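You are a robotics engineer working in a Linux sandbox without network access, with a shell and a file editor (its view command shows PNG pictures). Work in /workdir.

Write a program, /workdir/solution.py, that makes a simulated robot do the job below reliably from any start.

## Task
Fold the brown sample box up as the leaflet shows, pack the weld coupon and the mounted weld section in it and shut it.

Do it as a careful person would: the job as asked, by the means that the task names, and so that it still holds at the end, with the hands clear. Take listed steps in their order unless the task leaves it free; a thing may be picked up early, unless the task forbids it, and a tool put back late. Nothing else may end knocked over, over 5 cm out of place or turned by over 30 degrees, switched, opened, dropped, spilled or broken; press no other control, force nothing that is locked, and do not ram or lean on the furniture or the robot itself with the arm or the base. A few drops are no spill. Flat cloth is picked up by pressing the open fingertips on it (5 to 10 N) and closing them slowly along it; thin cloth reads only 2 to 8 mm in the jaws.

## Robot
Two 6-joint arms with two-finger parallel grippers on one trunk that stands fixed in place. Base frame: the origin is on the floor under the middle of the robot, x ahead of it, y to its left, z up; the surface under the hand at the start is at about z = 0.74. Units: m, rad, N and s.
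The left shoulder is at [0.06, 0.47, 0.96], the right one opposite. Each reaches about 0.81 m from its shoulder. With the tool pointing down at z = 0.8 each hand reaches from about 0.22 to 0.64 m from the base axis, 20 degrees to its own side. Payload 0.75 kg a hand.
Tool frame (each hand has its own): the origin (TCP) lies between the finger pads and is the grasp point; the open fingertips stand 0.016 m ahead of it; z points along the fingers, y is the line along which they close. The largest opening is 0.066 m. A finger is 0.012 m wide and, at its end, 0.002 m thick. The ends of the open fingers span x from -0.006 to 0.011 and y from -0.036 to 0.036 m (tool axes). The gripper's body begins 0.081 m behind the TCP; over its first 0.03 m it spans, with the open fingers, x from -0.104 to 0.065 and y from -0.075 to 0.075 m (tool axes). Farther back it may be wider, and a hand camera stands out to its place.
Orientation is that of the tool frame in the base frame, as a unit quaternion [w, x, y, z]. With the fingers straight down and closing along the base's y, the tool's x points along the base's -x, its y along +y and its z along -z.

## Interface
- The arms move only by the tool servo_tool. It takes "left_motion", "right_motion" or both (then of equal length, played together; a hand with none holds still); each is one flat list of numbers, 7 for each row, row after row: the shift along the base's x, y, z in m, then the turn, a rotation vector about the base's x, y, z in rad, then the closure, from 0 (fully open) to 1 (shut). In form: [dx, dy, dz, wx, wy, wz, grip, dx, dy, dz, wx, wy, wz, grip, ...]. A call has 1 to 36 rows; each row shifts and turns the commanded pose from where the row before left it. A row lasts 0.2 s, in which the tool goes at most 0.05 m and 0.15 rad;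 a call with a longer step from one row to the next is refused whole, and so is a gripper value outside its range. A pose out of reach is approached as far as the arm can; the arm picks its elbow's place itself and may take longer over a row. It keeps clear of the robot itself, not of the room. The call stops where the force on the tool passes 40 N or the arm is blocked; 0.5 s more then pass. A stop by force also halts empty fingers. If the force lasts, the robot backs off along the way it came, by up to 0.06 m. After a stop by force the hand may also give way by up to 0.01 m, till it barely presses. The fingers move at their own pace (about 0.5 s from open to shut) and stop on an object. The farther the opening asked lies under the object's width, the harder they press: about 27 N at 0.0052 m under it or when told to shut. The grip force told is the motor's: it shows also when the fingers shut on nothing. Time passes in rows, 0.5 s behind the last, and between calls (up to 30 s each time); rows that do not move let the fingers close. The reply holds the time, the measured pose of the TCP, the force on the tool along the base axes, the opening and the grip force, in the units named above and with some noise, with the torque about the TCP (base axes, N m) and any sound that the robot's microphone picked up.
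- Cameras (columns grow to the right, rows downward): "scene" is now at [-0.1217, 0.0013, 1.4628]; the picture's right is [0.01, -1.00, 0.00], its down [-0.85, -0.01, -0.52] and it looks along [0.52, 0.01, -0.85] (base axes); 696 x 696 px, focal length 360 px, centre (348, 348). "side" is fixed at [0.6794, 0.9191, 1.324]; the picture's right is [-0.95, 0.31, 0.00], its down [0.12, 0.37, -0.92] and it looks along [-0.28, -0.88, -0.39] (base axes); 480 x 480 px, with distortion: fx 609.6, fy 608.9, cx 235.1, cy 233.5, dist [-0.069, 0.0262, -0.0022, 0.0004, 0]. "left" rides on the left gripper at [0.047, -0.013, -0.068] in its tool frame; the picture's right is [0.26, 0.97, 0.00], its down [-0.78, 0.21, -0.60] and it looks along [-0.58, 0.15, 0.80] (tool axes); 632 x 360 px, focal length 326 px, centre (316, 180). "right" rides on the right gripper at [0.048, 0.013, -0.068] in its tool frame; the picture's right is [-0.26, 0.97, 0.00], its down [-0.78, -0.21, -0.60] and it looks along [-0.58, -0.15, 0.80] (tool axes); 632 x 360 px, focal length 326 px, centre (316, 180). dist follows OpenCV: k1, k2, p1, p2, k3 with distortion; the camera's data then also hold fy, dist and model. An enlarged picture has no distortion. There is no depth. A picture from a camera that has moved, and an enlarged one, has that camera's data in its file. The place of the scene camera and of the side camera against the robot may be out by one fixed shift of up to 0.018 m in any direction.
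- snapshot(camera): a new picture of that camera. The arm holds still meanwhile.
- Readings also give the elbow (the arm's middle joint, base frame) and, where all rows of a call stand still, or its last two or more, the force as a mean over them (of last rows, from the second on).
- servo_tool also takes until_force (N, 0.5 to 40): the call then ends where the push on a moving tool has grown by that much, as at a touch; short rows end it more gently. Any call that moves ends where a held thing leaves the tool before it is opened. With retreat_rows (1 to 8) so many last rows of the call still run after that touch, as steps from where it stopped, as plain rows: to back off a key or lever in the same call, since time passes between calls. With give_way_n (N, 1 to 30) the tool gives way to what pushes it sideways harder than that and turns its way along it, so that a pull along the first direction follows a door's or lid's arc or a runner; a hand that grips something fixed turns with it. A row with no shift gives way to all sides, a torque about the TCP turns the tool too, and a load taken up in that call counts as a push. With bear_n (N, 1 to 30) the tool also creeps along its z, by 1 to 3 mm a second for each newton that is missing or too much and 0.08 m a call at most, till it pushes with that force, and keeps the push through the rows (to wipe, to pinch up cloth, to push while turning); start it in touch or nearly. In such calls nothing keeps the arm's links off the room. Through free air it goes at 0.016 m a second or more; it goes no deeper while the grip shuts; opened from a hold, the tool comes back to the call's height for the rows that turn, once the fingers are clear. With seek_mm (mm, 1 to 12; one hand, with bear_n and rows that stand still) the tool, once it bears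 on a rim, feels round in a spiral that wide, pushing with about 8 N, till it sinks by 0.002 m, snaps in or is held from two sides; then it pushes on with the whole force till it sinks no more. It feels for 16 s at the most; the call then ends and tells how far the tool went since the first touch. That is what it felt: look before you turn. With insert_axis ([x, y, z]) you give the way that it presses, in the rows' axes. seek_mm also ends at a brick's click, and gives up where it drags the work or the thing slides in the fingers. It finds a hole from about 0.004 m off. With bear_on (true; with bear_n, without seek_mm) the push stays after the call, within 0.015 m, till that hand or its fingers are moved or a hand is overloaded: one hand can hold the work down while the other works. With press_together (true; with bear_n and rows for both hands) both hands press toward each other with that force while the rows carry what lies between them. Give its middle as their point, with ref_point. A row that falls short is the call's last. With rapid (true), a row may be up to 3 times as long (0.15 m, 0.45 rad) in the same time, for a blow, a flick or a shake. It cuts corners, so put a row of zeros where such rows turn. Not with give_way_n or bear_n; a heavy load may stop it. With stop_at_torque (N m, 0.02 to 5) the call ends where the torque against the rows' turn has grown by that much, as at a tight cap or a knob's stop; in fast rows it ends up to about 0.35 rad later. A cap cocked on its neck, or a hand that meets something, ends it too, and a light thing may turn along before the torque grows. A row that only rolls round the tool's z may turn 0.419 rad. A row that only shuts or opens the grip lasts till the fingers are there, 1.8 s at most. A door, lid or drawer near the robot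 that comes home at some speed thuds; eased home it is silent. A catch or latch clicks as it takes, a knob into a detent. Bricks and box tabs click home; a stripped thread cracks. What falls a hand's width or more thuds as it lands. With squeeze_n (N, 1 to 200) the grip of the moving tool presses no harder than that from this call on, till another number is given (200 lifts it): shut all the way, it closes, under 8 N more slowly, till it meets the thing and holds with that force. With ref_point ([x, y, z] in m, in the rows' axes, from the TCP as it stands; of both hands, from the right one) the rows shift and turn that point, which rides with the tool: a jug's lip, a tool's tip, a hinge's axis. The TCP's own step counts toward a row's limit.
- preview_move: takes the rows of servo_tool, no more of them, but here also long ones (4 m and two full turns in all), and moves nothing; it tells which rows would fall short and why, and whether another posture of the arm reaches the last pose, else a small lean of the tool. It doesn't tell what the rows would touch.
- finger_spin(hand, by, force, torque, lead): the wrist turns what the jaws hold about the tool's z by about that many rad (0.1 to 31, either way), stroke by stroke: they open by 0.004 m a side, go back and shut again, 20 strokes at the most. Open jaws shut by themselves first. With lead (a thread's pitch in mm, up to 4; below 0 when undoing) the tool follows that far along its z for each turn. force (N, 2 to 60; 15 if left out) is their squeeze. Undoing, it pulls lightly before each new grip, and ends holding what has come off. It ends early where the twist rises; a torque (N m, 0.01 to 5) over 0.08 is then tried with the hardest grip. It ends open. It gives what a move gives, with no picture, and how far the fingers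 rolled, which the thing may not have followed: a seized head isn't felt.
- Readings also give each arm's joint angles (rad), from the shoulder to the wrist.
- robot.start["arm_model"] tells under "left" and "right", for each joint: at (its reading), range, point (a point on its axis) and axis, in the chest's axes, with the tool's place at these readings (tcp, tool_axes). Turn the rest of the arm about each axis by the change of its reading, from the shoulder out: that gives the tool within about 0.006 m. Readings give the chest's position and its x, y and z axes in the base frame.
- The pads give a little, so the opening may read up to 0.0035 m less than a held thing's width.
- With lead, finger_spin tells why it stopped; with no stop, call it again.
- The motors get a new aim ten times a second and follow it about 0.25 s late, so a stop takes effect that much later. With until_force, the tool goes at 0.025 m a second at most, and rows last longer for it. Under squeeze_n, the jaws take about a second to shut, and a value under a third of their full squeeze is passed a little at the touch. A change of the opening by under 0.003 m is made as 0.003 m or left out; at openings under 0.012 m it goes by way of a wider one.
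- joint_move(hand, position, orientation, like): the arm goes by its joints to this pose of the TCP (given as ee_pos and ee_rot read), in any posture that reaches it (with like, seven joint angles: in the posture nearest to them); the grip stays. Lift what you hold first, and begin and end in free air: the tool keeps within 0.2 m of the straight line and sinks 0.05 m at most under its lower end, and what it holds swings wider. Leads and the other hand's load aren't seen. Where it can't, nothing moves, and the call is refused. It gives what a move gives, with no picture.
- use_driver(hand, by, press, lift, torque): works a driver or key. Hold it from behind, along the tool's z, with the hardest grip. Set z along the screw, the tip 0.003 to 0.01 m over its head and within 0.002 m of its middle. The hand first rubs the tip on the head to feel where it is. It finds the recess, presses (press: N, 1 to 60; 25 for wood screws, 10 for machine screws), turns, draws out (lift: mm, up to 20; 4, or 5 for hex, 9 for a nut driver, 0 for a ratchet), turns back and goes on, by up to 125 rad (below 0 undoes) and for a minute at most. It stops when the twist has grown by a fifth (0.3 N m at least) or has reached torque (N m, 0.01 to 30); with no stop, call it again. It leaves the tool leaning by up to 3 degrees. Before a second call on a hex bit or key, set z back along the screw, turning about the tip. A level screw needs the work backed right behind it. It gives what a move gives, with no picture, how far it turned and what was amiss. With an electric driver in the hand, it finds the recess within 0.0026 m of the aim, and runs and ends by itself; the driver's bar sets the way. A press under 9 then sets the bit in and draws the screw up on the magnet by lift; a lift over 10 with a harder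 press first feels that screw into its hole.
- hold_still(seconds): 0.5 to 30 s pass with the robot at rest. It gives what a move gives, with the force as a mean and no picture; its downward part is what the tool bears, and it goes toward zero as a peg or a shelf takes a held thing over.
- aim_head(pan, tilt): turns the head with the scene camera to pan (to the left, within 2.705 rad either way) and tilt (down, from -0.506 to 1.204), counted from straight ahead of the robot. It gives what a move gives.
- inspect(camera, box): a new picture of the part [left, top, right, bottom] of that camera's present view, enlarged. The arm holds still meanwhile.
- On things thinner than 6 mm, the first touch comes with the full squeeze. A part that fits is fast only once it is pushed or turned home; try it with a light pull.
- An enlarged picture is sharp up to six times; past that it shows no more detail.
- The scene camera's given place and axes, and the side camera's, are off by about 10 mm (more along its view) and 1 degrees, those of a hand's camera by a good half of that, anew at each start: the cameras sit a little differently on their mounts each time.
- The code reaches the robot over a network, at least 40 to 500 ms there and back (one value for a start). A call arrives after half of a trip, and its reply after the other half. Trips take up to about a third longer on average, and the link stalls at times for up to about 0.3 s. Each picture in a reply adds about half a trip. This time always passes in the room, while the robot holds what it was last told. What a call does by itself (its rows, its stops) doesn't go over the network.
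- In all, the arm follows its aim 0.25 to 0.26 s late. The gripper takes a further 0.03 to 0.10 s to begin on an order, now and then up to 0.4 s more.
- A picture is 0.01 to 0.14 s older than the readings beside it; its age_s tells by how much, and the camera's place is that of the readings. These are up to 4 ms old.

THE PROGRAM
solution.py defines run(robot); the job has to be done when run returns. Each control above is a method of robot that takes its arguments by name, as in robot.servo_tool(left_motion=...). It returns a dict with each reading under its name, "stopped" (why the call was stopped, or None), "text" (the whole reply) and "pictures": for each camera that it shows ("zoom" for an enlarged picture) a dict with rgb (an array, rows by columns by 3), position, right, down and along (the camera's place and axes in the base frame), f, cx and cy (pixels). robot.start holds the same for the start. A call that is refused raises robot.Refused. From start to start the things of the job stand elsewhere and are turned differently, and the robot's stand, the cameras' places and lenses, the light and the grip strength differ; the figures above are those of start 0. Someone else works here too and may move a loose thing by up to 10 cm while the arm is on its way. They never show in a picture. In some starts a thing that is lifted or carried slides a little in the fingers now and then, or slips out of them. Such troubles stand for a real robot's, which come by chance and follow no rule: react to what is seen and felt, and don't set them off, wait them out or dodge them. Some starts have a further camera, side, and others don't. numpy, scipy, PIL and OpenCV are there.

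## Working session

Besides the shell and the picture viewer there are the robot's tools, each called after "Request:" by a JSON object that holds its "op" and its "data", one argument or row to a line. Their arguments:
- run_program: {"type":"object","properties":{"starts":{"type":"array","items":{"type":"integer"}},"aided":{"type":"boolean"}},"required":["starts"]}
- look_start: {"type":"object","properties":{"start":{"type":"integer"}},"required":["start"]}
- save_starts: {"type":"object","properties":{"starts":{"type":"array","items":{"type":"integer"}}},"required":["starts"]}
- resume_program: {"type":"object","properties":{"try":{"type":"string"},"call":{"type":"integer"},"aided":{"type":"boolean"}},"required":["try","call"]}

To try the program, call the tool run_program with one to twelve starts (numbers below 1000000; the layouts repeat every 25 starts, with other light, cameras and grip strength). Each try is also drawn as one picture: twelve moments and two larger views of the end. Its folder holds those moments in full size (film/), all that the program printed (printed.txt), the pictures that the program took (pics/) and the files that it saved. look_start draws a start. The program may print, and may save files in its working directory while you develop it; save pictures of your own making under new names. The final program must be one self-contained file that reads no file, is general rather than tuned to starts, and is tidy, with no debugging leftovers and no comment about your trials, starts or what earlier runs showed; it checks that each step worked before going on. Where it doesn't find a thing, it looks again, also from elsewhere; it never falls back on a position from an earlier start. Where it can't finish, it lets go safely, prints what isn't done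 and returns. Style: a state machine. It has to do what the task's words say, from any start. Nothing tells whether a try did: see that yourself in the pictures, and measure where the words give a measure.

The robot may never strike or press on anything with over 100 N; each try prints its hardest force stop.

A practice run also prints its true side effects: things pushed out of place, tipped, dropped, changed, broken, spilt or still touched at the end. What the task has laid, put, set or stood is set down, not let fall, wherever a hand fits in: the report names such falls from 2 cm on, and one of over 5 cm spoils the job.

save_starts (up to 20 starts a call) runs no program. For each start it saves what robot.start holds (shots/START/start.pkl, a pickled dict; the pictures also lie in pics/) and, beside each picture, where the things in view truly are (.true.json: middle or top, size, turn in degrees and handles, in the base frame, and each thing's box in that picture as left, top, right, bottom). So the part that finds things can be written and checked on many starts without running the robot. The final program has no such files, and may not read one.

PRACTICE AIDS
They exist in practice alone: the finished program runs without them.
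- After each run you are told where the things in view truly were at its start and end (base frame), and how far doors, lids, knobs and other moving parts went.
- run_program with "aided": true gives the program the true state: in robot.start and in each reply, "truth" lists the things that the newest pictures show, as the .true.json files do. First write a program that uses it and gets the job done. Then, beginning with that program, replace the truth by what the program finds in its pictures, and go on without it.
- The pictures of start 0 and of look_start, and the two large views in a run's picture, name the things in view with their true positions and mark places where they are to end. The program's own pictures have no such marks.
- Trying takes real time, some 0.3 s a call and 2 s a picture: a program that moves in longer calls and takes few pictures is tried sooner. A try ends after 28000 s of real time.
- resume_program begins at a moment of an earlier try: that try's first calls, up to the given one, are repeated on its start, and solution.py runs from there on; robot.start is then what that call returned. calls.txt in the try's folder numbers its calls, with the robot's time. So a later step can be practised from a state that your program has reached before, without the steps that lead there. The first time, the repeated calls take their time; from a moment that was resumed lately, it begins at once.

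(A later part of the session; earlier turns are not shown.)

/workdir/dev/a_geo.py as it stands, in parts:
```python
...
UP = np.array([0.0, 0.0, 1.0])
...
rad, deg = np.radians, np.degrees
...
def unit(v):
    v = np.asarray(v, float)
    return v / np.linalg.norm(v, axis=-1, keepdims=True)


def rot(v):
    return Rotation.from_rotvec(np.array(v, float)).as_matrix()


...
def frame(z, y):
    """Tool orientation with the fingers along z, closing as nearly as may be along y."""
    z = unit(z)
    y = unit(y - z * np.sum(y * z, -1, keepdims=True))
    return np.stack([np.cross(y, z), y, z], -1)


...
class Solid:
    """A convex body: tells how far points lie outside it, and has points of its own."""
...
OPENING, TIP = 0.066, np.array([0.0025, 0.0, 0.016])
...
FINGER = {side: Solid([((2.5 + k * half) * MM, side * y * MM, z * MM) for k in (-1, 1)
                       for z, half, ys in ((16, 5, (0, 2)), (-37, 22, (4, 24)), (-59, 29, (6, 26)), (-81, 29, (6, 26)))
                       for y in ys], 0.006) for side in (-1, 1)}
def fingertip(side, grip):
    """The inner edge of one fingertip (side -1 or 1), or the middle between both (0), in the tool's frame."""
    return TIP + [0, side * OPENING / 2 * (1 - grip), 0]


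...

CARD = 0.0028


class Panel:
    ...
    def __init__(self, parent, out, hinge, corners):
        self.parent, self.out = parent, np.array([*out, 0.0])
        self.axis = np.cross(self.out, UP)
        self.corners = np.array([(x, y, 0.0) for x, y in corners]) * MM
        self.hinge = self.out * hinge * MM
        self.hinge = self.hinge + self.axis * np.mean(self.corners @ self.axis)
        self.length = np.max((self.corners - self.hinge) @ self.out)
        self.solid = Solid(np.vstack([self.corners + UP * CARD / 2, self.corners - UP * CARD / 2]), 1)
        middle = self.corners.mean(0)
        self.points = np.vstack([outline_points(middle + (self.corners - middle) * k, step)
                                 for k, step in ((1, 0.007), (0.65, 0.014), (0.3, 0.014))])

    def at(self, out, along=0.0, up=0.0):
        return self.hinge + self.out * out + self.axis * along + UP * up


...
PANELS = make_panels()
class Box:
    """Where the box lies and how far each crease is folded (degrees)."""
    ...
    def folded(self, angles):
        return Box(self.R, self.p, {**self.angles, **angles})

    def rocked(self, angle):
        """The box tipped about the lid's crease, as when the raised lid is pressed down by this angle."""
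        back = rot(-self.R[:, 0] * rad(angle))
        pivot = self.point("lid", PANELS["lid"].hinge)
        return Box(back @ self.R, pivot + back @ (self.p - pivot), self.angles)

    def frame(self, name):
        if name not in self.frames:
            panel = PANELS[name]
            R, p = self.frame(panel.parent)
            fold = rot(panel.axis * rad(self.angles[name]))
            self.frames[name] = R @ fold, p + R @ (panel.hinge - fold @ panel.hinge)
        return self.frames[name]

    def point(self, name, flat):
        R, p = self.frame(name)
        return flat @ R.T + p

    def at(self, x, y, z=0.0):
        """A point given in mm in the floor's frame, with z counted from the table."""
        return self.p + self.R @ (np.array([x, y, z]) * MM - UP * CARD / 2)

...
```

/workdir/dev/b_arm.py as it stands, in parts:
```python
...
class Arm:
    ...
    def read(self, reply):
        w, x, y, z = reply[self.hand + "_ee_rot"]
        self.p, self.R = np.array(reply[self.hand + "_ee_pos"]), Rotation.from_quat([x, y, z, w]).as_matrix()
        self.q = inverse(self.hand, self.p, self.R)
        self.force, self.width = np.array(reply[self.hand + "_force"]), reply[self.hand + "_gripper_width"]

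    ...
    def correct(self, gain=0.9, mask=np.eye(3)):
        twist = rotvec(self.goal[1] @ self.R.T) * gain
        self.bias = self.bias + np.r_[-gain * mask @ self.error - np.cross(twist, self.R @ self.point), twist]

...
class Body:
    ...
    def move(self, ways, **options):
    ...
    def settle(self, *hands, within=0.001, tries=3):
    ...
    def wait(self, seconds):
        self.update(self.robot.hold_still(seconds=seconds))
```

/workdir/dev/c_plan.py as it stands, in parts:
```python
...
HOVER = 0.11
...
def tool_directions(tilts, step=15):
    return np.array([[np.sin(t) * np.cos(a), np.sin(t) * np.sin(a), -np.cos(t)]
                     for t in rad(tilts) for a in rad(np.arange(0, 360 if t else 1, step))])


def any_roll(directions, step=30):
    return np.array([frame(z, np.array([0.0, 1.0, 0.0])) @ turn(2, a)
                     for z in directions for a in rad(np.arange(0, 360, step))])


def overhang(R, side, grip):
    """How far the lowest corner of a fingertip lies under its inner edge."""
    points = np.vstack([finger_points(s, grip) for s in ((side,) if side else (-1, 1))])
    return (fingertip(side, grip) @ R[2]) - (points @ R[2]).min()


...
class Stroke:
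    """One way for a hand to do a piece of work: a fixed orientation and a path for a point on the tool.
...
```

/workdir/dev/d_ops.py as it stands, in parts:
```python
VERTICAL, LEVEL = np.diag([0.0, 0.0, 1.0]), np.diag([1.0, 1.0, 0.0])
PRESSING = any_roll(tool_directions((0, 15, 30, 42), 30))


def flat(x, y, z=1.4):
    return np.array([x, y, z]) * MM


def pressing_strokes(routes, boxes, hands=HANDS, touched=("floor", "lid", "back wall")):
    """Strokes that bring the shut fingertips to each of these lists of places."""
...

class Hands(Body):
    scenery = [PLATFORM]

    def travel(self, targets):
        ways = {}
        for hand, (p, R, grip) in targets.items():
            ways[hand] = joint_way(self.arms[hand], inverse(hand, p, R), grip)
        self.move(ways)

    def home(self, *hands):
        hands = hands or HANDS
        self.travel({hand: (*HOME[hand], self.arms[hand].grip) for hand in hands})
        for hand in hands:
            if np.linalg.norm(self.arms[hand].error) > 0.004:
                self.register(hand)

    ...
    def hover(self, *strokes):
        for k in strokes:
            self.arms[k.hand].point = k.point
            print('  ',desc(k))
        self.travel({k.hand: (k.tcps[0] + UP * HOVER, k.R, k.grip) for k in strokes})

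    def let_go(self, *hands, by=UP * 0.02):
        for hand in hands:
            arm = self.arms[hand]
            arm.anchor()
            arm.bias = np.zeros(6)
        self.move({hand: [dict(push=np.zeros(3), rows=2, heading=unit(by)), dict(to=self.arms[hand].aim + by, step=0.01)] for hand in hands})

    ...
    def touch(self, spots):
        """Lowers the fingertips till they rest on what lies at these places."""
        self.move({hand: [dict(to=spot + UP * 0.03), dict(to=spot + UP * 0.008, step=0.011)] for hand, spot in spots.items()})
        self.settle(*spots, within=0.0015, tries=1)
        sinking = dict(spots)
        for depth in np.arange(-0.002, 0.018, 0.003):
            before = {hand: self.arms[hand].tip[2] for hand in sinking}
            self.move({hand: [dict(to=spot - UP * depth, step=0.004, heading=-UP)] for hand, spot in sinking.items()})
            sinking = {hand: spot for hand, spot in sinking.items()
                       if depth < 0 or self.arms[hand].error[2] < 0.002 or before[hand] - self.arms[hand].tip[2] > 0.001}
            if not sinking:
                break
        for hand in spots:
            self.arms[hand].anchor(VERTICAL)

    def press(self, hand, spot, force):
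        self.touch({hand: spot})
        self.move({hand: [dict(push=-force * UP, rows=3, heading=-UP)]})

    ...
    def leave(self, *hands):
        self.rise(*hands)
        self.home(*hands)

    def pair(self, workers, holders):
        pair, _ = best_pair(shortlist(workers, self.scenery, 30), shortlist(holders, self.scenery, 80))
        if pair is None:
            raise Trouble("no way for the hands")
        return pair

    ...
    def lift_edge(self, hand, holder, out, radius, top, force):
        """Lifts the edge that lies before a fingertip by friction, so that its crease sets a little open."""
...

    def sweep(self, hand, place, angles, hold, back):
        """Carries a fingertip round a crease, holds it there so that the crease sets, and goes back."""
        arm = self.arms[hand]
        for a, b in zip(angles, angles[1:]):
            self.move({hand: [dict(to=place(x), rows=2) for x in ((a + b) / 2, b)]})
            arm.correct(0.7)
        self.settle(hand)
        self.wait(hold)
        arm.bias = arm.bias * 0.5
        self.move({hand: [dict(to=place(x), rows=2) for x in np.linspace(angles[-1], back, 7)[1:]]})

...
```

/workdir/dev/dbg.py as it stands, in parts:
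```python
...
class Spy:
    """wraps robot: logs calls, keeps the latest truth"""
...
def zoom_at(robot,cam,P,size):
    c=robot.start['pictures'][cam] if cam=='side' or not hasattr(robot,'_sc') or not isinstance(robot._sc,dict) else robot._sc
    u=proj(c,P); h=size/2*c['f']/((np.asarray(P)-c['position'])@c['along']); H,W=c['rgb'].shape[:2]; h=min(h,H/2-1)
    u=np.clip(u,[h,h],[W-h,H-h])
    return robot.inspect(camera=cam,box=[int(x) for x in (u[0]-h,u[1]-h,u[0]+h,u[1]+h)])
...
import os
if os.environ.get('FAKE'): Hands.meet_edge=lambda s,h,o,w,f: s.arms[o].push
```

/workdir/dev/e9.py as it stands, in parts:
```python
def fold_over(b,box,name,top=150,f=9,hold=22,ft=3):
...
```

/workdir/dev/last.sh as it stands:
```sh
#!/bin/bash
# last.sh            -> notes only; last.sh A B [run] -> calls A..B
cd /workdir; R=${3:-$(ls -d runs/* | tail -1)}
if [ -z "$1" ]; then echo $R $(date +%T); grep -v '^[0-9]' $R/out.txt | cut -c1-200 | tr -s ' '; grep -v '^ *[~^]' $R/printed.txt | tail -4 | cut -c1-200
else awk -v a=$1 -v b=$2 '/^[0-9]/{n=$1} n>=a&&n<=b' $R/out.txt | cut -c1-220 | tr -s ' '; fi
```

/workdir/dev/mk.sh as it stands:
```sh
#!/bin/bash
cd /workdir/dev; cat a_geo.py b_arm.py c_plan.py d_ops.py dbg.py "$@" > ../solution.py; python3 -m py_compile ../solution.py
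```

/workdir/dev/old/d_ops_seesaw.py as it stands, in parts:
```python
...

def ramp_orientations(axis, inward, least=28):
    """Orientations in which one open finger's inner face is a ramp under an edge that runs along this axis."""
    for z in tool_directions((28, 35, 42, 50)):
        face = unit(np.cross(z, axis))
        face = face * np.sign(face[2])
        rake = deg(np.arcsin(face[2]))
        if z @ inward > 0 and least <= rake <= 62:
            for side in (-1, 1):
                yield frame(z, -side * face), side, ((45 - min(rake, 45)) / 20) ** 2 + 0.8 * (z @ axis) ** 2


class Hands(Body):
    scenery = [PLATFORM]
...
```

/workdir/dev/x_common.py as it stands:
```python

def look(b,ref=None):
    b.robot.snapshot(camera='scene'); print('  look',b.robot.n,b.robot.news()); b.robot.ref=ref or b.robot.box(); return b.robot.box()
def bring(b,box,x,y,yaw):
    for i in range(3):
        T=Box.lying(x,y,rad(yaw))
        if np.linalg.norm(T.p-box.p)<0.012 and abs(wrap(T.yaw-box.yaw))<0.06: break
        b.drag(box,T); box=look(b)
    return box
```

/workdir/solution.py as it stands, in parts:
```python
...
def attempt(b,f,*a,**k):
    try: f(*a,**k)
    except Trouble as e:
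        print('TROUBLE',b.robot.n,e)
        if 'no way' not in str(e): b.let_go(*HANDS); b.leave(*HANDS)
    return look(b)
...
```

```bash
cd /workdir; dev/last.sh; grep -n 'meet_edge\|lift_edge\|sweep\|fold_up' $(ls -d runs/* | tail -1)/out.txt | cut -d: -f2- | cut -c1-150 | tr -s ' '
```

```text
runs/021_start10 00:08:41
 look 4 box=(433,-84,180.0,0)
 left dir-60 tilt15 q[-56 54 63 -1 48 -54] cost0.05
 right dir0 tilt0 q[27 40 90 0 50 27] cost0.00
 look 18 box=(431,-99,166.0,0)
 left dir-60 tilt15 q[-55 57 57 -2 51 -53] cost0.05
 right dir0 tilt0 q[28 33 104 0 43 28] cost0.00
 look 31 box=(427,-99,162.0,0)
 left dir-60 tilt15 q[-55 57 57 -2 51 -53] cost0.05
 right dir0 tilt0 q[29 32 107 0 41 29] cost0.00
 look 44 box=(425,-100,160.0,0)
 right dir124 tilt24 q[23 62 49 25 76 128] cost0.76
 left dir-60 tilt30 q[-61 52 71 1 27 -57] cost0.56
TROUBLE 63 the edge slipped off the fingertip
 look 67 box=(425,-100,159.0,0)
 right dir29 tilt18 q[62 35 101 -20 30 8] cost1.84
 left dir-90 tilt30 q[-47 61 54 -28 46 -91] cost0.59
TROUBLE 88 the edge slipped off the fingertip
 look 92 box=(424,-99,159.0,0)
57 meet_edge r[-148 28 5] e[0 -2 0] F[-2 -2 -2] w30 
58 meet_edge r[-143 25 5] e[4 -4 0] F[-8 -7 -2] w30 | l[57 1 3] e[-3 1 0] F[1 0 26] 
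59 meet_edge r[-142 27 5] e[-1 -2 0] F[-13 -10 -3] w31 | l[57 1 3] e[-3 1 0] F[1 2 27] 
60 meet_edge r[-141 27 6] e[-1 -1 1] F[-14 -8 -3] w31 | l[57 1 3] e[-3 1 0] F[3 -1 24] box=(426,-101,159.0,0) 
61 meet_edge r[-141 27 6] e[-1 -1 1] F[-12 -3 -3] w31 | l[57 1 3] e[-3 1 0] F[3 2 26] 
62 meet_edge r[-141 28 7] e[-1 -1 2] F[-8 1 -2] w32 | l[57 1 3] e[-3 1 0] F[8 -2 28] Ls=1.4 
63 lift_edge r[-106 8 10] e[34 -20 -7] F[-7 -7 -4] w30 box=(425,-101,159.0,0) 
81 meet_edge r[149 0 2] e[1 0 0] F[-1 -1 -3] 
82 meet_edge r[144 -1 3] e[-4 0 1] F[0 3 2] | l[-3 -50 3] e[-3 0 0] F[4 -2 25] 
83 meet_edge r[136 -1 3] e[-6 0 1] F[1 5 1] | l[-3 -50 3] e[-3 0 0] F[0 -1 26] 
84 meet_edge r[136 -2 3] e[1 -1 1] F[5 7 3] | l[-3 -50 3] e[-3 0 -1] F[-4 0 28] 
85 meet_edge r[136 -2 2] e[1 -1 1] F[8 6 3] | l[-3 -50 3] e[-3 0 0] F[-4 0 26] 
86 meet_edge r[136 -2 2] e[1 -1 0] F[11 8 4] | l[-3 -50 3] e[-3 0 -1] F[0 -2 26] 
87 lift_edge r[135 -2 7] e[1 0 -5] F[9 -1 -6] Rs=6.1 
88 lift_edge r[99 4 20] e[-32 6 -3] F[-2 -2 -4] Rs=0.0 
```

```bash
cd /workdir; ls runs; for r in runs/01[0-8]*; do echo $r $(wc -l < $r/out.txt) $(grep -o 'def run.*' -A3 $r/solution.py | tail -3 | tr -s ' \n' ' ' | cut -c1-150); done 2>/dev/null
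```

```text
003_start16
004_start16
005_start10
006_start10
007_start10
008_start10
009_start10
010_start10
011_start10
012_start10
013_start10
014_start10
015_start10
016_start10
016_start3
016_start31
017_start10
018_start10
019_start10
020_start10
021_start10
runs/010_start10 50 def run(robot):
runs/011_start10 40 def run(robot):
runs/012_start10 52 def run(robot):
runs/013_start10 62 def run(robot):
runs/014_start10 0 def run(robot):
runs/015_start10 58 def run(robot):
runs/016_start10 0 def run(robot):
runs/016_start3 0 def run(robot):
runs/016_start31 0 def run(robot):
runs/017_start10 130 def run(robot):
runs/018_start10 59 def run(robot):
```

```bash
cd /workdir; cut -c1-170 runs/012_start10/out.txt | tr -s ' ' | sed -n 8,52p; echo; cut -c1-170 runs/018_start10/out.txt | tr -s ' ' | sed -n 22,42p
```

```text
11 touch l [ 109.6 -146.9 3. ] e[2.4 0.9 0. ] r0.5 F[-2 3 3] 
12 touch l [ 109.2 -146.5 2.4] e[2.8 0.5 2.4] r0.5 F[-4 5 7] box=(435, -82, 741, 180.0, 0) 
13 touch l [ 108.4 -146. 2.2] e[ 3.6 -0. 5.2] r0.9 F[-5 8 11] box=(435, -81, 741, 180.0, 0) 
14 slide l [ 108.3 -143.3 3.3] e[ 0.1 -0.7 1. ] r0.6 F[-2 2 -1] 
15 slide l [ 108.7 -141.6 2.1] e[-0.4 0.4 -0.1] r0.3 F[-2 5 6] 
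16 slide l [ 108.5 -140.7 2.1] e[ 0.1 1.1 -0.1] r0.3 F[-3 9 10] 
17 slide l [ 108.5 -139.9 2.1] e[-0.1 1.2 -0.1] r0.4 F[-4 11 10] 
18 slide l [ 108.6 -139.8 2. ] e[-0.1 1.9 -0.2] r0.3 F[-6 12 10] 
19 lift l [ 108.3 -139.5 5.2] e[ 0.3 -0.1 -1.9] r0.2 F[ 2 4 -4] Rfe=3.1 box=(435, -82, 741, 180.0, 0) 
20 a10 l [ 108.1 -139.3 9.9] e[ 0.5 0.3 -2.4] r0.3 F[ 1 4 -4] Rfe=7.7 
21 a20 l [ 108.4 -136.9 20.4] e[ 0.2 0.6 -1.8] r0.3 F[ 0 3 -2] Rfe=18.2 
22 a30 l [ 108.1 -133.1 30.3] e[ 0.5 1.1 -1.2] r0.3 F[-2 8 0] Rfe=28.5 
23 a40 l [ 108. -125.8 40.5] e[ 0.6 -0.2 0.6] r0.2 F[-4 9 2] Rfe=40.8 
26 off l [ 109.5 -139. 38.8] e[ 2.5 -1. 0.8] r0.7 F[ 3 -4 -4] Rfe=16.5 
27 down l [ 119.8 -149.9 6. ] e[ 0.2 -0.1 1.8] r0.1 F[-3 3 3] 
28 settle l [ 119.5 -149.7 3.8] e[ 0.5 -0.3 -0.4] r0.2 F[-2 2 2] 
29 under l [ 119.2 -122.3 2.5] e[ 2.8 2.3 -1.7] r0.6 F[-2 3 2] 
30 under l [ 117.4 -103.3 1.8] e[ 4.6 3.3 -2.4] r0.7 F[-3 6 3] Rfe=27.3 
31 under l [118. -93. 2.] e[ 4. 3. -2.2] r0.5 F[-2 4 3] Rfe=33.7 
32 under l [116.5 -85.1 1.7] e[ 5.5 5.1 -2.5] r0.7 F[-5 10 7] Rfe=38.5 Rs=0.7 
35 side 15 l [116.1 -83.6 2.5] e[ 6.3 8.6 -10. ] r1.4 F[-1 4 -5] Rfe=45.3 
36 side 30 l [116.9 -84.2 4.6] e[ 2.4 9.2 -15.6] r1.7 F[ 1 1 -10] Rfe=46.8 Rs=5.0 
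37 side 45 l [116.4 -84.6 6.9] e[ -2.3 9.6 -19.9] r2.1 F[ -1 3 -11] Rfe=50.4 Rs=8.6 
40 off l [140.1 -78.4 21.7] e[ 9.9 3.4 -3.3] r1.2 F[ 3 -3 -4] Rfe=100.9 Rs=0.1 box=(435, -81, 741, 180.0, 0) 
41 up l [149.6 -75.1 75.8] e[ 0.4 0.1 -4.2] r0.3 F[ 0 1 -4] Rs=1.6 Rfe=50.1 
42 turn l [148.2 -40.3 6.9] e[ 1.8 0.3 -1.1] r1.4 F[ 0 -1 2] 
43 settle l [150.4 -44.8 3.6] e[-0.4 4.8 -4.4] r1.1 F[ 2 -1 -4] 
44 settle l [149.8 -39.9 6.3] e[ 0.2 -0.1 -1.7] r0.2 F[-1 0 -2] 
45 settle l [150.6 -40.9 6.2] e[-0.6 0.9 -1.8] r0.4 F[ 1 1 -4] 
46 under l [112.6 -37.9 21.1] e[-0.6 -2.1 1.1] r0.4 F[ 0 1 -2] 
47 push 100 25 l [100.5 -38.1 28.7] e[-0.5 -1.9 3.7] r0.3 F[-3 3 0] 
48 off l [123.4 -37.6 26.7] e[ 1.6 -2.4 1.7] r0.6 F[ 3 -6 -3] 
49 push 90 25 l [ 90.7 -39.2 26.1] e[-0.7 -0.8 1.1] r0.5 F[-4 5 2] 
50 off l [124. -35.6 26.2] e[ 1. -4.4 1.2] r0.4 F[ 3 -6 -3] 
53 push 80 25 l [ 81. -38.2 26.5] e[-1. -1.8 1.5] r0.1 F[-3 4 2] 
54 off l [123.6 -36.9 26.7] e[ 1.4 -3.1 1.7] r0.4 F[ 4 -7 -3] 
55 push 70 22 l [ 71. -38.3 23.1] e[-1. -1.7 1.1] r0.3 F[-2 4 1] 
56 off l [124.2 -36.8 27.4] e[ 0.8 -3.2 2.4] r0.5 F[ 3 -6 -4] 
57 push 65 15 l [ 66. -38.4 17.2] e[-1. -1.6 2.2] r0.4 F[-5 5 2] 
58 off l [123.4 -36.8 27. ] e[ 1.6 -3.2 2. ] r0.5 F[ 4 -6 -3] 
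61 push 62 9 l [ 63.1 -38.9 10.8] e[-1.1 -1.1 1.8] r0.4 F[-4 5 3] 
62 off l [124.1 -36.5 27.2] e[ 0.9 -3.5 2.2] r0.4 F[ 3 -4 -3] 
63 wait l [124.1 -36.7 28.5] e[ 0.9 -3.3 3.5] r0.5 F[ 2 -4 -3] 
64 wait l [124.1 -36.8 29.6] e[ 0.9 -3.2 4.6] r0.5 F[ 2 -2 -2] 
65 l [150.7 -28.4 77.8] e[-0.7 -1.6 -2.2] r0.8 F[ 0 0 -4] | r [42. 38.4 59.2] e[-2. 1.6 -0.8] r0.7 F[-1 1 -4] box=(433, -84, 741, -180.0, 0) 

53 sweep r[73 29 37] e[-1 -1 1] F[1 7 2] 
54 sweep r[60 30 22] e[1 0 0] F[1 6 3] 
bias [ 2.859 -0.241 1.577 4.452 -4.906 -9.543]
56 sweep 
57 sweep 
58 back r[80 29 39] e[-1 -1 1] F[0 -6 -3] 
59 back r[119 31 29] e[1 1 0] F[-1 0 2] 
 look box=(463,-5,157.0,0)
left side right dir105 tilt50 q[23 72 35 53 73 131] cost1.51 left dir-90 tilt30 q[-42 60 54 -30 49 95] cost0.20 3.8103903071619247
75 slide r[-146 31 12] e[0 1 0] F[-3 -4 -2] 
76 slide r[-145 32 12] e[-1 2 1] F[-12 -9 -3] 
77 slide r[-111 15 13] e[32 -15 1] F[-4 -4 -1] 
78 slide r[-64 3 13] e[45 -18 1] F[-7 -9 -2] 
79 slide r[-28 4 12] e[34 -12 1] F[-8 -7 -1] box=(463,-4,157.0,0) 
80 slide r[22 3 12] e[48 -13 1] F[-3 -7 0] 
81 slide r[77 6 11] e[53 -10 0] F[-3 -7 -1] 
82 slide r[129 12 11] e[49 -5 0] F[-2 -6 -2] 
83 slide r[181 20 8] e[51 0 -4] F[-1 -6 -3] 
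84 lift r[218 22 8] e[37 1 -4] F[-3 -6 -3] ["right hand out of reach, approached as far as the arm can: row 12 (row 12: the arm would meet the robot's body; short by 0.0
85 lift r[218 22 8] e[35 1 -12] F[-3 -5 -4] 
86 lift r[218 22 9] e[-1 1 -5] F[-1 -6 -5] ["right hand out of reach, approached as far as the arm can: row 1 (row 1: the arm would meet the robot's body; short by 0.004
```

```bash
cd /workdir/dev
python3 - <<'E'
s=open('d_ops.py').read()
s=s.replace("class Hands(Body):",'''def ramp_orientations(axis, inward, least=28):
    """Orientations in which one open finger's inner face is a ramp under an edge that runs along this axis."""
    for z in tool_directions((28, 35, 42, 50)):
        face = unit(np.cross(z, axis))
        face = face * np.sign(face[2])
        lean = deg(np.arcsin(face[2]))
        if z @ inward > 0 and least <= lean <= 62:
            for side in (-1, 1):
                yield frame(z, -side * face), side, lean, ((48 - min(lean, 48)) / 16) ** 2 + 0.8 * (z @ axis) ** 2


class Hands(Body):''')
a=s.index('    def sweep(')
s=s[:a]+'''    def raise_lid(self, box, top=45):
        flap, lid = PANELS["flap"], PANELS["lid"]
        out, radius = box.R @ flap.out, flap.length + lid.length
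        boxes = [box.folded({"lid": a}) for a in (0, top / 2, top)]
        edges = {along: np.array([b.point("flap", flap.at(flap.length, along)) for b in boxes]) for along in (-0.04, 0, 0.04)}
        workers = (Stroke(hand, R, fingertip(side, 0), 0.0, edge + UP * (overhang(R, side, 0) - CARD / 2), boxes,
                          cost + (along / 0.08) ** 2, (side,), ("flap",))
                   for hand in HANDS for R, side, _, cost in lifting_orientations(out) for along, edge in edges.items())
        holders = pressing_strokes([([box.at(x, 103, 2.8)], abs(x) / 50) for x in (-40, 0, 40)], boxes[-1:], touched=("back wall", "floor"))
        worker, holder = self.pair(workers, holders)
        hand = worker.hand
        self.hover(worker, holder)
        self.press(holder.hand, holder.path[0], 20)
        self.touch({hand: worker.path[0] + out * 0.008})
        hinge = self.lift_edge(hand, holder.hand, out, radius, top, 8)
        self.let_go(hand, by=out * 0.05 + UP * 0.02)
        self.let_go(holder.hand)
        self.leave(*HANDS)

    def sweep(self, hand, waypoint, angles, hold, back):
        """Carries a fingertip round a crease, holds it there so that the crease sets, and goes back."""
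        arm = self.arms[hand]
        for a, b in zip(angles, angles[1:]):
            self.move({hand: [waypoint(x, 1) for x in ((a + b) / 2, b)]})
            arm.correct(0.7)
        self.settle(hand)
        self.wait(hold)
        arm.bias = arm.bias * 0.5
        self.move({hand: [waypoint(x, 0.8 - k / 5) for k, x in enumerate(np.linspace(angles[-1], back, 6)[1:])]})

    def fold_side(self, box, name, top=150):
        panel = PANELS[name]
        out, axis, radius = box.R @ panel.out, box.R @ panel.axis, panel.length - 0.013
        rocked = box.rocked(min(10, box.angles["lid"]))
        angles = (45, 90, 120, top)
        boxes = [rocked, rocked] + [box.folded({name: a}) for a in angles]

        def place(angle, along):
            return box.folded({name: angle}).point(name, panel.at(radius, along, -0.0024))

        def path(along, lift):
            return ([box.point(name, panel.at(d, along, lift - CARD / 2)) for d in (panel.length + 0.014, radius)]
                    + [place(a, along) for a in angles])

        ears = [n for n, p in PANELS.items() if p.parent == name]
        workers = []
        for R, side, lean, cost in ramp_orientations(axis, -out):
            for along in (-0.035, 0, 0.035):
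                for hand in HANDS:
                    workers.append(Stroke(hand, R, fingertip(side, 0), 0.0, path(along, overhang(R, side, 0)), boxes,
                                          cost + (along / 0.06) ** 2, (side,), (name, *ears)))
                    workers[-1].lean = lean
        s = panel.out[0]
        holders = pressing_strokes([([rocked.point("lid", flat(0, 195)), box.at(s * x, y, 2.8)], ((x - 25) / 40) ** 2 + (y / 60) ** 2)
                                    for x in (25, 0, -25) for y in (-30, 0, 30)], [rocked, boxes[-1]])
        worker, holder = self.pair(workers, holders)
        hand = worker.hand
        along = (worker.path[0] - box.point(name, panel.hinge)) @ axis
        self.hover(holder, worker)
        rise = box.point("lid", flat(0, 195)) - rocked.point("lid", flat(0, 195))
        self.move({holder.hand: [dict(to=holder.path[0] + rise + UP * 0.012), dict(to=holder.path[0], step=0.008)],
                   hand: [dict(to=worker.path[0] + UP * HOVER)]})
        self.settle(holder.hand, tries=1)
        look(self,box)
        self.move({hand: [dict(to=worker.path[0] + UP * 0.03), dict(to=worker.path[0] + UP * 0.008, step=0.011),
                          dict(to=worker.path[1] + UP * 0.008, step=0.01)]})
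        self.settle(hand, within=0.0015, tries=1)
        self.sink({hand: worker.path[1]})
        self.move({hand: [dict(push=-6 * UP, rows=2)]})
        zoom_at(self.robot,'side',worker.path[1],0.35)
        self.move({holder.hand: [dict(to=holder.path[0] + rise, step=0.008), dict(to=holder.path[0] + rise + UP * 0.03), dict(to=holder.path[1] + UP * 0.06)]})
        self.press(holder.hand, holder.path[1], 26)
        look(self,box); zoom_at(self.robot,'side',worker.path[1],0.35)

        def waypoint(angle, load):
            normal = rad(max(angle, 85 - worker.lean))
            return dict(to=place(angle, along), rows=2, push=load * 0.25 / radius * (UP * np.cos(normal) - out * np.sin(normal)))

        self.sweep(hand, waypoint, np.linspace(0, top, 9), 8, 70)
        self.let_go(hand, by=out * 0.02)
        self.let_go(holder.hand)
        self.leave(*HANDS)
'''
s=s.replace('''        self.settle(*spots, within=0.0015, tries=1)
        sinking = dict(spots)''','''        self.settle(*spots, within=0.0015, tries=1)
        self.sink(spots)

    def sink(self, spots):
        sinking = dict(spots)''')
open('d_ops.py','w').write(s)
s=open('e12.py').read()
open('x_common.py','a').write(s[:s.index('def run')])
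E
cat > e12.py <<'E'
def run(robot):
    S=Spy(robot); b=Hands(S); b.home(); box=look(b)
    box=bring(b,box,0.455,0.02,150)
    box=attempt(b,b.raise_lid,box)
    if box.angles['lid']<8: return
    box=attempt(b,b.fold_side,box,'right side',148)
    box=attempt(b,b.fold_side,box,'left side',148)
E
sed -i 's/Hands.meet_edge=lambda s,h,o,w,f: s.arms\[o\].push/Hands.lift_edge=lambda s,*a: None/' dbg.py
./mk.sh x_common.py e12.py; time python3 fake.py 10 0.455 0.02 150 lid=20 >/dev/null; grep -v '^[0-9]' /tmp/fake/out.txt | grep -v '   f'
```

```text
  look 2 lid=20.0 box=(455,20,150.0,0)
   right dir110 tilt18 q[32 23 126 36 32 30] cost0.26
   left dir-90 tilt30 q[-51 58 59 -28 42 -34] cost0.20
  look 20 
   right dir120 tilt30 q[33 36 103 42 48 -54] cost0.45
   left dir-75 tilt50 q[-37 33 125 -124 35 33] cost1.08
  look 24 
  look 41 
  look 59 
   left dir-60 tilt30 q[-65 64 45 4 41 56] cost0.57
   right dir105 tilt50 q[24 68 43 54 70 135] cost1.04
  look 63 
  look 80 
  look 99 
real	0m6.164s
user	0m5.786s
sys	0m0.234s
```

Request:
{"op": "run_program", "data": {
  "starts": [10],
  "aided": true
}}

```text
start 10: the program ran to its end; ended at 243 s after 133 calls; force stops 0; side effects: none; picture: runs/022_start10/film.png
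truly, at the start (base frame, m): brown sample box middle [0.433, -0.084, 0.741], turned 180.0 degrees; weld coupon middle [0.434, 0.28, 0.749], turned 43.0 degrees; brown sample box inside top [0.433, -0.085, 0.743], turned 180.0 degrees; mounted weld section middle [0.581, 0.296, 0.749], turned -99.0 degrees; brown sample box right side middle [0.317, -0.084, 0.741], turned to 0.0 degrees (shut 90.0, open 0.0); brown sample box right back ear middle [0.318, -0.189, 0.741], turned to 0.0 degrees (shut 90.0, open 0.0); brown sample box right front ear middle [0.318, 0.024, 0.741], turned to -0.0 degrees (shut 90.0, open 0.0); brown sample box back wall middle [0.433, -0.19, 0.741], turned to -0.0 degrees (shut 90.0, open 0.0); brown sample box front wall middle [0.433, 0.022, 0.741], turned to -0.0 degrees (shut 90.0, open 0.0); brown sample box wall top middle [0.433, 0.049, 0.741], turned to -0.0 degrees (shut 90.0, open 0.0); brown sample box inner wall middle [0.433, 0.076, 0.741], turned to 0.0 degrees (shut 90.0, open 0.0); brown sample box right lid wing middle [0.328, -0.293, 0.741], turned to 0.0 degrees (shut 90.0, open 0.0); brown sample box left side middle [0.549, -0.084, 0.741], turned to 0.0 degrees (shut 90.0, open 0.0); brown sample box lid middle [0.433, -0.29, 0.741], turned to 0.0 degrees (shut 90.0, open 0.0); brown sample box left back ear middle [0.549, -0.189, 0.741], turned to 0.0 degrees (shut 90.0, open 0.0); brown sample box left front ear middle [0.549, 0.024, 0.741], turned to -0.0 degrees (shut 90.0, open 0.0)
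truly, at the end (base frame, m): brown sample box middle [0.439, 0.028, 0.742], turned 158.0 degrees; weld coupon middle [0.434, 0.28, 0.749], turned 43.0 degrees; brown sample box inside top [0.438, 0.026, 0.743], turned 158.0 degrees; mounted weld section middle [0.581, 0.296, 0.749], turned -99.0 degrees; brown sample box lid flap middle [0.329, -0.248, 0.785], turned to 0.9 degrees (shut 90.0, open 0.0); brown sample box right front ear middle [0.38, 0.163, 0.766], turned to -26.4 degrees (shut 90.0, open 0.0); brown sample box lid middle [0.364, -0.162, 0.761], turned to 14.6 degrees (shut 90.0, open 0.0); brown sample box left lid wing middle [0.461, -0.204, 0.762], turned to 0.1 degrees (shut 90.0, open 0.0); brown sample box right lid wing middle [0.265, -0.126, 0.762], turned to 0.2 degrees (shut 90.0, open 0.0); brown sample box inner wall middle [0.498, 0.176, 0.742], turned to -0.0 degrees (shut 90.0, open 0.0)
truly, parts that move: brown sample box right side turns from 90 (shut) to 0 (open) degrees: 0 at the start, 0 to 152.1 on the way, 90.2 at the end; brown sample box right back ear turns from 90 (shut) to 0 (open) degrees: 0 at the start, -49.8 to 1.7 on the way, -26.4 at the end; brown sample box right front ear turns from 90 (shut) to 0 (open) degrees: -0 at the start, -49.9 to -0 on the way, -26.4 at the end; brown sample box back wall turns from 90 (shut) to 0 (open) degrees: -0 at the start, -2.6 to 2.6 on the way, -0 at the end; brown sample box front wall turns from 90 (shut) to 0 (open) degrees: -0 at the start, -0 to 0.3 on the way, 0.2 at the end; brown sample box wall top turns from 90 (shut) to 0 (open) degrees: -0 at the start, -0 to -0 on the way, 0 at the end; brown sample box inner wall turns from 90 (shut) to 0 (open) degrees: 0 at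 the start, 0 to 0 on the way, -0 at the end; brown sample box right lid wing turns from 90 (shut) to 0 (open) degrees: 0 at the start, 0 to 0.2 on the way, 0.2 at the end
```

```bash
cd /workdir; dev/last.sh; grep 'meet_edge\|lift_edge\|sweep\|fold_\|press' $(ls -d runs/* | tail -1)/out.txt | cut -c1-150 | tr -s ' '
```

```text
runs/022_start10 00:16:39
 look 4 box=(433,-84,180.0,0)
 left dir-90 tilt15 q[-53 56 58 -11 54 -47] cost0.05
 right dir0 tilt0 q[19 36 98 0 46 19] cost0.00
 look 19 box=(456,7,158.0,0)
 left dir0 tilt0 q[-46 55 61 0 65 -46] cost0.00
 right dir0 tilt0 q[39 42 86 0 52 39] cost0.00
 look 32 box=(456,20,151.0,0)
 right dir111 tilt18 q[31 24 125 35 33 29] cost0.26
 left dir-90 tilt30 q[-51 59 58 -28 43 -34] cost0.20
 look 62 lid=15.2 fl=1.0 box=(456,22,152.0,0)
 right dir90 tilt30 q[35 31 116 59 29 42] cost0.45
 left dir-75 tilt50 q[-37 33 125 -124 35 32] cost1.34
 look 66 bw=-2.6 lid=10.2 box=(456,21,151.0,5)
 look 78 Rs=15.5 Rbe=1.3 bw=0.1 lid=15.8 Lbe=1.3 box=(461,23,152.0,0)
 look 97 Rs=90.3 Rbe=-26.4 Rfe=-26.4 box=(463,20,152.0,0)
 left dir-90 tilt42 q[-57 65 49 -39 36 29] cost1.66
 right dir105 tilt50 q[24 73 34 53 72 137] cost1.78
 look 101 bw=-2.4 lid=10.7 box=(462,20,152.0,0)
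 look 114 bw=0.0 lid=14.2 box=(440,27,158.0,0)
 look 133 box=(439,28,158.0,0)
40 press l[-2 103 1] e[-2 0 0] F[-4 2 24] box=(457,19,152.0,0) 
46 meet_edge r[1 331 2] e[1 0 0] F[-1 0 -3] 
47 meet_edge r[0 331 3] e[-1 2 0] F[1 7 7] | l[-2 103 1] e[-2 0 0] F[-6 2 25] 
48 meet_edge r[0 327 3] e[-1 -2 1] F[1 4 1] | l[-2 103 1] e[-2 0 0] F[-1 0 25] 
49 meet_edge r[0 322 4] e[-1 -4 2] F[3 5 1] | l[-2 103 1] e[-2 0 0] F[-2 0 24] 
50 meet_edge r[0 321 3] e[-1 1 1] F[2 13 8] | l[-2 102 1] e[-2 -1 0] F[2 -3 23] 
51 meet_edge r[-1 321 3] e[-1 1 1] F[1 14 5] | l[-2 102 1] e[-2 -1 0] F[-1 -3 25] 
52 lift_edge r[0 318 39] e[1 0 -1] F[2 10 -3] lid=10.7 fl=1.6 
53 lift_edge r[1 307 75] e[1 0 -1] F[1 9 -1] lid=21.3 fl=3.8 
54 lift_edge r[1 289 110] e[1 0 0] F[2 10 1] lid=32.8 
55 lift_edge r[2 266 138] e[2 1 -1] F[4 14 7] lid=43.8 
56 lift_edge 
57 lift_edge r[2 266 139] e[2 1 0] F[-1 -2 1] | l[-1 102 1] e[-1 -1 0] F[-2 2 22] 
64 fold_side r[1 194 12] e[1 0 1] F[-1 -1 3] | l[154 -37 113] e[0 -2 -1] F[0 -1 2] bw=-2.5 lid=10.2 box=(456,21,152.0,4) 
67 fold_side l[128 -35 11] e[1 0 0] F[4 0 2] box=(457,19,151.0,6) 
70 fold_side l[127 -36 5] e[0 -1 0] F[4 -1 10] 
72 fold_side r[26 31 64] e[1 1 -1] F[1 7 0] lid=13.7 box=(458,20,151.0,3) 
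77 press r[23 27 7] e[-2 -3 -3] F[0 -2 29] Rs=15.5 bw=0.1 box=(461,23,153.0,0) 
80 sweep l[122 -36 11] e[-3 -1 0] F[6 -1 -7] Rs=23.8 box=(461,23,152.0,0) 
81 sweep l[117 -36 23] e[-4 -1 2] F[2 0 -9] Rs=40.3 
82 sweep l[113 -37 29] e[-1 -2 0] F[2 -1 -7] Rs=50.1 
83 sweep l[104 -37 35] e[1 -2 0] F[7 1 -6] Rs=67.6 
84 sweep l[92 -37 38] e[-1 -2 1] F[10 -1 3] Rs=89.3 
85 sweep l[83 -36 33] e[2 -1 -2] F[9 0 4] Rs=106.6 box=(462,23,152.0,0) 
86 sweep l[72 -36 28] e[1 -1 -3] F[7 -2 5] Rs=130.0 Rbe=0.2 
87 sweep l[66 -36 23] e[3 -1 1] F[16 -6 18] Rs=143.7 Rbe=-18.2 Rfe=-18.3 
91 sweep box=(464,21,152.0,0) 
92 sweep l[104 -31 36] e[-1 4 2] F[-5 1 -4] Rs=90.3 Rbe=-26.4 Rfe=-26.4 
99 fold_side l[0 194 14] e[0 0 1] F[7 -4 3] | r[-153 35 114] e[1 0 1] F[1 1 1] bw=-2.2 lid=11.2 
102 fold_side r[-127 35 12] e[0 0 0] F[-7 -10 -5] Lbe=1.2 box=(439,27,159.0,0) 
105 fold_side r[-128 34 9] e[-1 -1 0] F[2 2 9] 
107 fold_side l[-27 -32 66] e[-2 -2 -1] F[-8 0 -4] lid=13.9 box=(439,27,158.0,0) 
113 press l[-28 -30 5] e[-3 0 0] F[2 0 32] 
116 sweep r[-96 18 20] e[29 -17 10] F[-7 -11 -4] 
117 sweep r[-113 32 24] e[8 -3 3] F[-6 -9 -4] 
118 sweep r[-107 35 27] e[7 0 -2] F[-6 -9 -4] 
119 sweep r[-95 35 30] e[9 0 -5] F[-6 -9 -3] 
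120 sweep r[-88 39 30] e[5 4 -7] F[-6 -7 -4] 
121 sweep r[-82 40 28] e[-1 5 -8] F[-6 -9 -4] 
122 sweep r[-77 40 24] e[-6 5 -6] F[-6 -8 -4] 
123 sweep r[-72 40 18] e[-9 5 -4] F[-4 -5 -2] 
127 sweep 
128 sweep r[-120 33 44] e[-14 -2 10] F[6 7 2] 
```

```bash
cd /workdir/dev
python3 - <<'E'
s=open('d_ops.py').read()
a=s.index('    def fold_side(')
s=s[:a]+'''    def fold_over(self, box, name, top, hold=8):
        """Rocks the box on its raised lid to get a finger under a flat panel, then folds that panel up and over."""
        panel = PANELS[name]
        on_lid = panel.parent == "lid"
        length = 0.0997 if name == "front wall" else panel.length
        radius, lid = length - 0.013, box.angles["lid"]
        down = box.rocked(lid) if on_lid else box
        R0, _ = down.frame(panel.parent)
        out, axis = R0 @ panel.out, R0 @ panel.axis
        lever = abs(panel.at(length)[1] - PANELS["lid"].hinge[1])
        tilt = deg(np.arcsin(0.026 / lever))
        rocked = box.rocked(np.clip(lid - tilt if on_lid else tilt + FLEX, 0, lid))
        angles = np.linspace(0, top, 5)[1:]
        boxes = [rocked, rocked] + [down.folded({name: a}) for a in angles]

        def place(angle, along):
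            return down.folded({name: angle}).point(name, panel.at(radius, along, -0.0024))

        touched = (name, *(n for n, p in PANELS.items() if p.parent == name), *(("inner wall",) * (name == "front wall")))
        workers = []
        for R, side, lean, cost in ramp_orientations(axis, -out):
            for along in (-0.025, 0, 0.025):
                lift = overhang(R, side, 0) - CARD / 2
                path = ([down.point(panel.parent, panel.at(d, along, lift)) for d in (length + 0.012, radius)]
                        + [place(a, along) for a in angles])
                for hand in HANDS:
                    workers.append(Stroke(hand, R, fingertip(side, 0), 0.0, path, boxes, cost + (along / 0.06) ** 2, (side,), touched))
                    workers[-1].lean, workers[-1].along = lean, along
        middle = PANELS[panel.parent].corners.mean(0) + UP * CARD / 2
        routes = []
        for a in (0.02, -0.005, -0.03):
            for b in (-0.03, 0, 0.03):
                spot = middle + panel.out * a + panel.axis * b
                first = spot if on_lid else flat(0, 215)
                routes.append(([box.point("lid", first), rocked.point("lid", first), down.point(panel.parent, spot)],
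                               ((a - 0.02) / 0.04) ** 2 + (b / 0.06) ** 2))
        worker, holder = self.pair(workers, pressing_strokes(routes, [box, rocked, boxes[-1]]))
        hand = worker.hand
        self.hover(holder, worker)
        self.move({holder.hand: [dict(to=holder.path[0] + UP * 0.012), dict(to=holder.path[1], step=0.008)]})
        self.settle(holder.hand, tries=1)
        self.touch({hand: worker.path[0]})
        level = UP * (self.arms[hand].tip[2] - worker.path[0][2])
        self.move({hand: [dict(to=worker.path[0] + level + UP * 0.002, heading=UP), dict(to=worker.path[1] + level + UP * 0.002, step=0.008)]})
        self.settle(hand, within=0.0015, tries=1)
        self.move({hand: [dict(to=worker.path[1] + level, push=-6 * UP, rows=2)]})
        if not on_lid:
            self.move({holder.hand: [dict(to=holder.path[0], step=0.008), dict(to=holder.path[0] + UP * 0.035),
                                     dict(to=holder.path[2] + UP * 0.07)]})
        self.press(holder.hand, holder.path[2], 26)

        def waypoint(angle, load):
            normal = rad(max(angle, 85 - worker.lean))
            return dict(to=place(angle, worker.along) + level, rows=2,
                        push=load * CREASE * panel.width / radius * (UP * np.cos(normal) - out * np.sin(normal)))

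        self.sweep(hand, waypoint, np.linspace(0, top, 8), hold, top * 0.45)
        self.let_go(hand, by=out * 0.02)
        self.let_go(holder.hand, by=holder.path[0] - holder.path[2] + UP * 0.01 if on_lid else UP * 0.02)
        self.leave(*HANDS)

    def fold_ear(self, box, name, top):
        """Sweeps an ear of a standing side round into the box."""
        panel, first = PANELS[name], box.angles[name] - 14
        radius, dip = 0.036, 0.02
        rim = box.point(name, panel.corners)[:, 2].max()

        def face(angle):
            R, p = box.folded({name: angle}).frame(name)
            point = R @ panel.at(radius, 0, -CARD / 2) + p
            return np.array([*point[:2], rim - dip]), -unit(R[:, 2] * [1, 1, 0])

        def place(angle, finger):
            point, normal = face(angle)
            return point - normal * (finger @ normal).min()

        angles = np.linspace(first, top, 6)
        boxes = [box.folded({name: max(a, box.angles[name])}) for a in angles]
        faces = [face(a) for a in angles]
        workers = []
        for R in UPRIGHT:
            for side, grip in ((-1, 0.2), (1, 0.2)):
                if -side * R[:, 1] @ faces[-1][1] > -0.7:
                    continue
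                finger = (FINE_FINGER[side] - TIP) @ R.T
                finger = finger[finger[:, 2] < dip]
                path = [point - normal * (finger @ normal).min() for point, normal in faces]
                height = finger[np.argmin(finger @ faces[-1][1]), 2]
                for hand in HANDS:
                    workers.append(Stroke(hand, R, fingertip(side, grip), grip, path, boxes,
                                          6 * (1 + R[2, 2]) + 30 * max(height, 0), (side,), (name,)))
                    workers[-1].finger = finger
        away = -np.sign(panel.out[1])
        routes = [([box.at(x, away * y, 2.8)], (x / 80) ** 2 + ((y - 20) / 80) ** 2) for x in (-40, 0, 40) for y in (20, 50)]
        worker, holder = self.pair(workers, pressing_strokes(routes, boxes[-1:]))
        hand = worker.hand
        self.hover(holder, worker)
        self.press(holder.hand, holder.path[0], 16)
        self.move({hand: [dict(to=worker.path[0], step=0.025)]})
        self.settle(hand, within=0.002, tries=1)

        def waypoint(angle, load):
            return dict(to=place(angle, worker.finger), rows=2, push=-load * CREASE * panel.width / radius * face(angle)[1])

        self.sweep(hand, waypoint, np.linspace(first, top, 7), 8, top * 0.5)
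        self.let_go(hand, holder.hand)
        self.leave(*HANDS)

    def roll_front(self, box):
        """Pushes the front wall upright, rolls the inner wall over the ears and pinches it home."""
        panel = PANELS["inner wall"]
        inward, radius = box.R[:, 1], 0.03

        def shape(front, roll):
            return box.folded({"front wall": front, "wall top": roll / 2, "inner wall": roll / 2})

        def place(front, roll, along):
            return shape(front, roll).point("inner wall", panel.at(radius, along, -CARD / 2))

        stages = [(90, 0), (90, 45), (90, 90), (90, 135), (90, 180)]
        workers = []
        for along in (-0.02, 0, 0.02):
            start = box.point("inner wall", panel.at(panel.length, along)) - inward * 0.022 - UP * 0.02
            path = [start] + [place(*stage, along) for stage in stages]
            for lean in (0, 8):
                for skew in (0, 14, -14, 28, -28):
                    z = rot(inward * rad(skew)) @ rot(box.R[:, 0] * rad(lean)) @ -UP
                    for side in (-1, 1):
                        for hand in HANDS:
                            workers.append(Stroke(hand, frame(z, side * inward), fingertip(side, 0.28), 0.28, path,
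                                                  [box] + [shape(*stage) for stage in stages], (skew / 25) ** 2 + (along / 0.04) ** 2 + lean / 30,
                                                  touched=("front wall", "wall top", "inner wall")))
                            workers[-1].side, workers[-1].along = side, along
        routes = [([box.at(x, y, 2.8)], (x / 80) ** 2 + ((y - 50) / 80) ** 2) for x in (-30, 0, 30) for y in (50, 100)]
        worker, holder = self.pair(workers, pressing_strokes(routes, [shape(90, 90)]))
        hand, arm = worker.hand, self.arms[worker.hand]
        self.hover(holder, worker)
        self.press(holder.hand, holder.path[0], 24)
        self.move({hand: [dict(to=worker.path[0], step=0.025)]})
        self.settle(hand, within=0.002, tries=1)
        outside = box.at(0, -81.5 - 1.4) @ inward

        def waypoint(front, roll):
            tip = place(front, roll, worker.along)
            gap = np.interp(roll, (100, 130), (0.010, 0))
            width = min(OPENING * 0.72, tip @ inward - outside + gap) if roll > 90 else OPENING * 0.72
            grip = 1 - width / OPENING
            normal = shape(front, roll).frame("inner wall")[0][:, 2]
            push = normal * (3.0 if roll == 0 else 6.0)
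            if roll > 110:
                push = UP * push[2] + inward * 4
            return dict(to=tip + worker.R @ (arm.point - fingertip(worker.side, grip)), grip=grip, push=push, rows=2)

        for part in ([(70, 0), (80, 0), (90, 0)], [(90, 15), (90, 30), (90, 45)], [(90, 60), (90, 75), (90, 90)],
                     [(90, 105), (90, 120)], [(90, 135), (90, 150)], [(90, 165), (90, 180)]):
            self.move({hand: [waypoint(*stage) for stage in part]})
            arm.correct(0.6)
        self.move({hand: [dict(grip=1.0, rows=4)]})
        self.wait(2)
        look(self)
        self.move({hand: [dict(grip=0.6, push=np.zeros(3), rows=3)]})
        self.let_go(hand, holder.hand)
        self.leave(*HANDS)
'''
s=s.replace('''PRESSING = any_roll(tool_directions((0, 15, 30, 42), 30))
''','''PRESSING = any_roll(tool_directions((0, 15, 30, 42), 30))
UPRIGHT = any_roll(tool_directions((0, 12, 24), 30), 20)
FINE_FINGER = {side: Solid(FINGER[side].corners, 0.0015).points for side in (-1, 1)}
CREASE = 1.4
''')
s=s.replace("def raise_lid(self, box, top=45)","def raise_lid(self, box, top=58)")
open('d_ops.py','w').write(s)
s=open('a_geo.py').read()
s=s.replace('''        self.solid = Solid(np.vstack([self.corners + UP''','''        self.width = np.ptp(self.corners @ self.axis)
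        self.solid = Solid(np.vstack([self.corners + UP''')
s=s.replace('''        """The box tipped about the lid's crease, as when the raised lid is pressed down by this angle."""
        back = rot(-self.R[:, 0] * rad(angle))
        pivot = self.point("lid", PANELS["lid"].hinge)
        return Box(back @ self.R, pivot + back @ (self.p - pivot), self.angles)''','''        """The box as it is with the raised lid pressed down by this angle: the crease gives, then the tray rises."""
        give = min(angle, FLEX)
        back = rot(-self.R[:, 0] * rad(angle - give))
        pivot = self.point("lid", PANELS["lid"].hinge)
        return Box(back @ self.R, pivot + back @ (self.p - pivot), {**self.angles, "lid": self.angles["lid"] - give})''')
s=s.replace("CARD = 0.0028\n","CARD, FLEX = 0.0028, 7.0\n")
open('a_geo.py','w').write(s)
E
cat > e12.py <<'E'
def run(robot):
    S=Spy(robot); b=Hands(S); b.home(); box=look(b)
    box=bring(b,box,0.455,0.02,150)
    if box.angles['lid']<8: box=attempt(b,b.raise_lid,box)
    if box.angles['lid']<8: return
    box=attempt(b,b.fold_over,box,'right side',145)
    box=attempt(b,b.fold_over,box,'left side',145)
    if min(box.angles['left side'],box.angles['right side'])<75: return
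    box=attempt(b,b.fold_ear,box,'right front ear',148)
    box=attempt(b,b.fold_ear,box,'left front ear',148)
    box=attempt(b,b.fold_over,box,'front wall',88,3)
    box=attempt(b,b.roll_front,box)
E
./mk.sh x_common.py e12.py; time python3 fake.py 10 0.455 0.02 150 lid=22 right_side=86 left_side=86 >/dev/null; grep -v '^[0-9]' /tmp/fake/out.txt | grep -v '   f'
```

```text
  look 2 Rs=86.0 Ls=86.0 lid=22.0 box=(455,20,150.0,0)
TROUBLE 2 no way for the hands
  look 3 
TROUBLE 3 no way for the hands
  look 4 
   right dir120 tilt15 q[45 58 55 16 64 99] cost0.19
   left dir-120 tilt12 q[-35 31 102 -17 47 -84] cost0.16
  look 28 
TROUBLE 28 no way for the hands
  look 29 
   right dir60 tilt15 q[45 23 116 9 26 126] cost0.75
   left dir-120 tilt50 q[-15 64 53 -48 84 30] cost0.17
  look 65 
TROUBLE 65 no way for the hands
  look 66 
real	0m22.214s
user	0m21.642s
sys	0m0.281s
```

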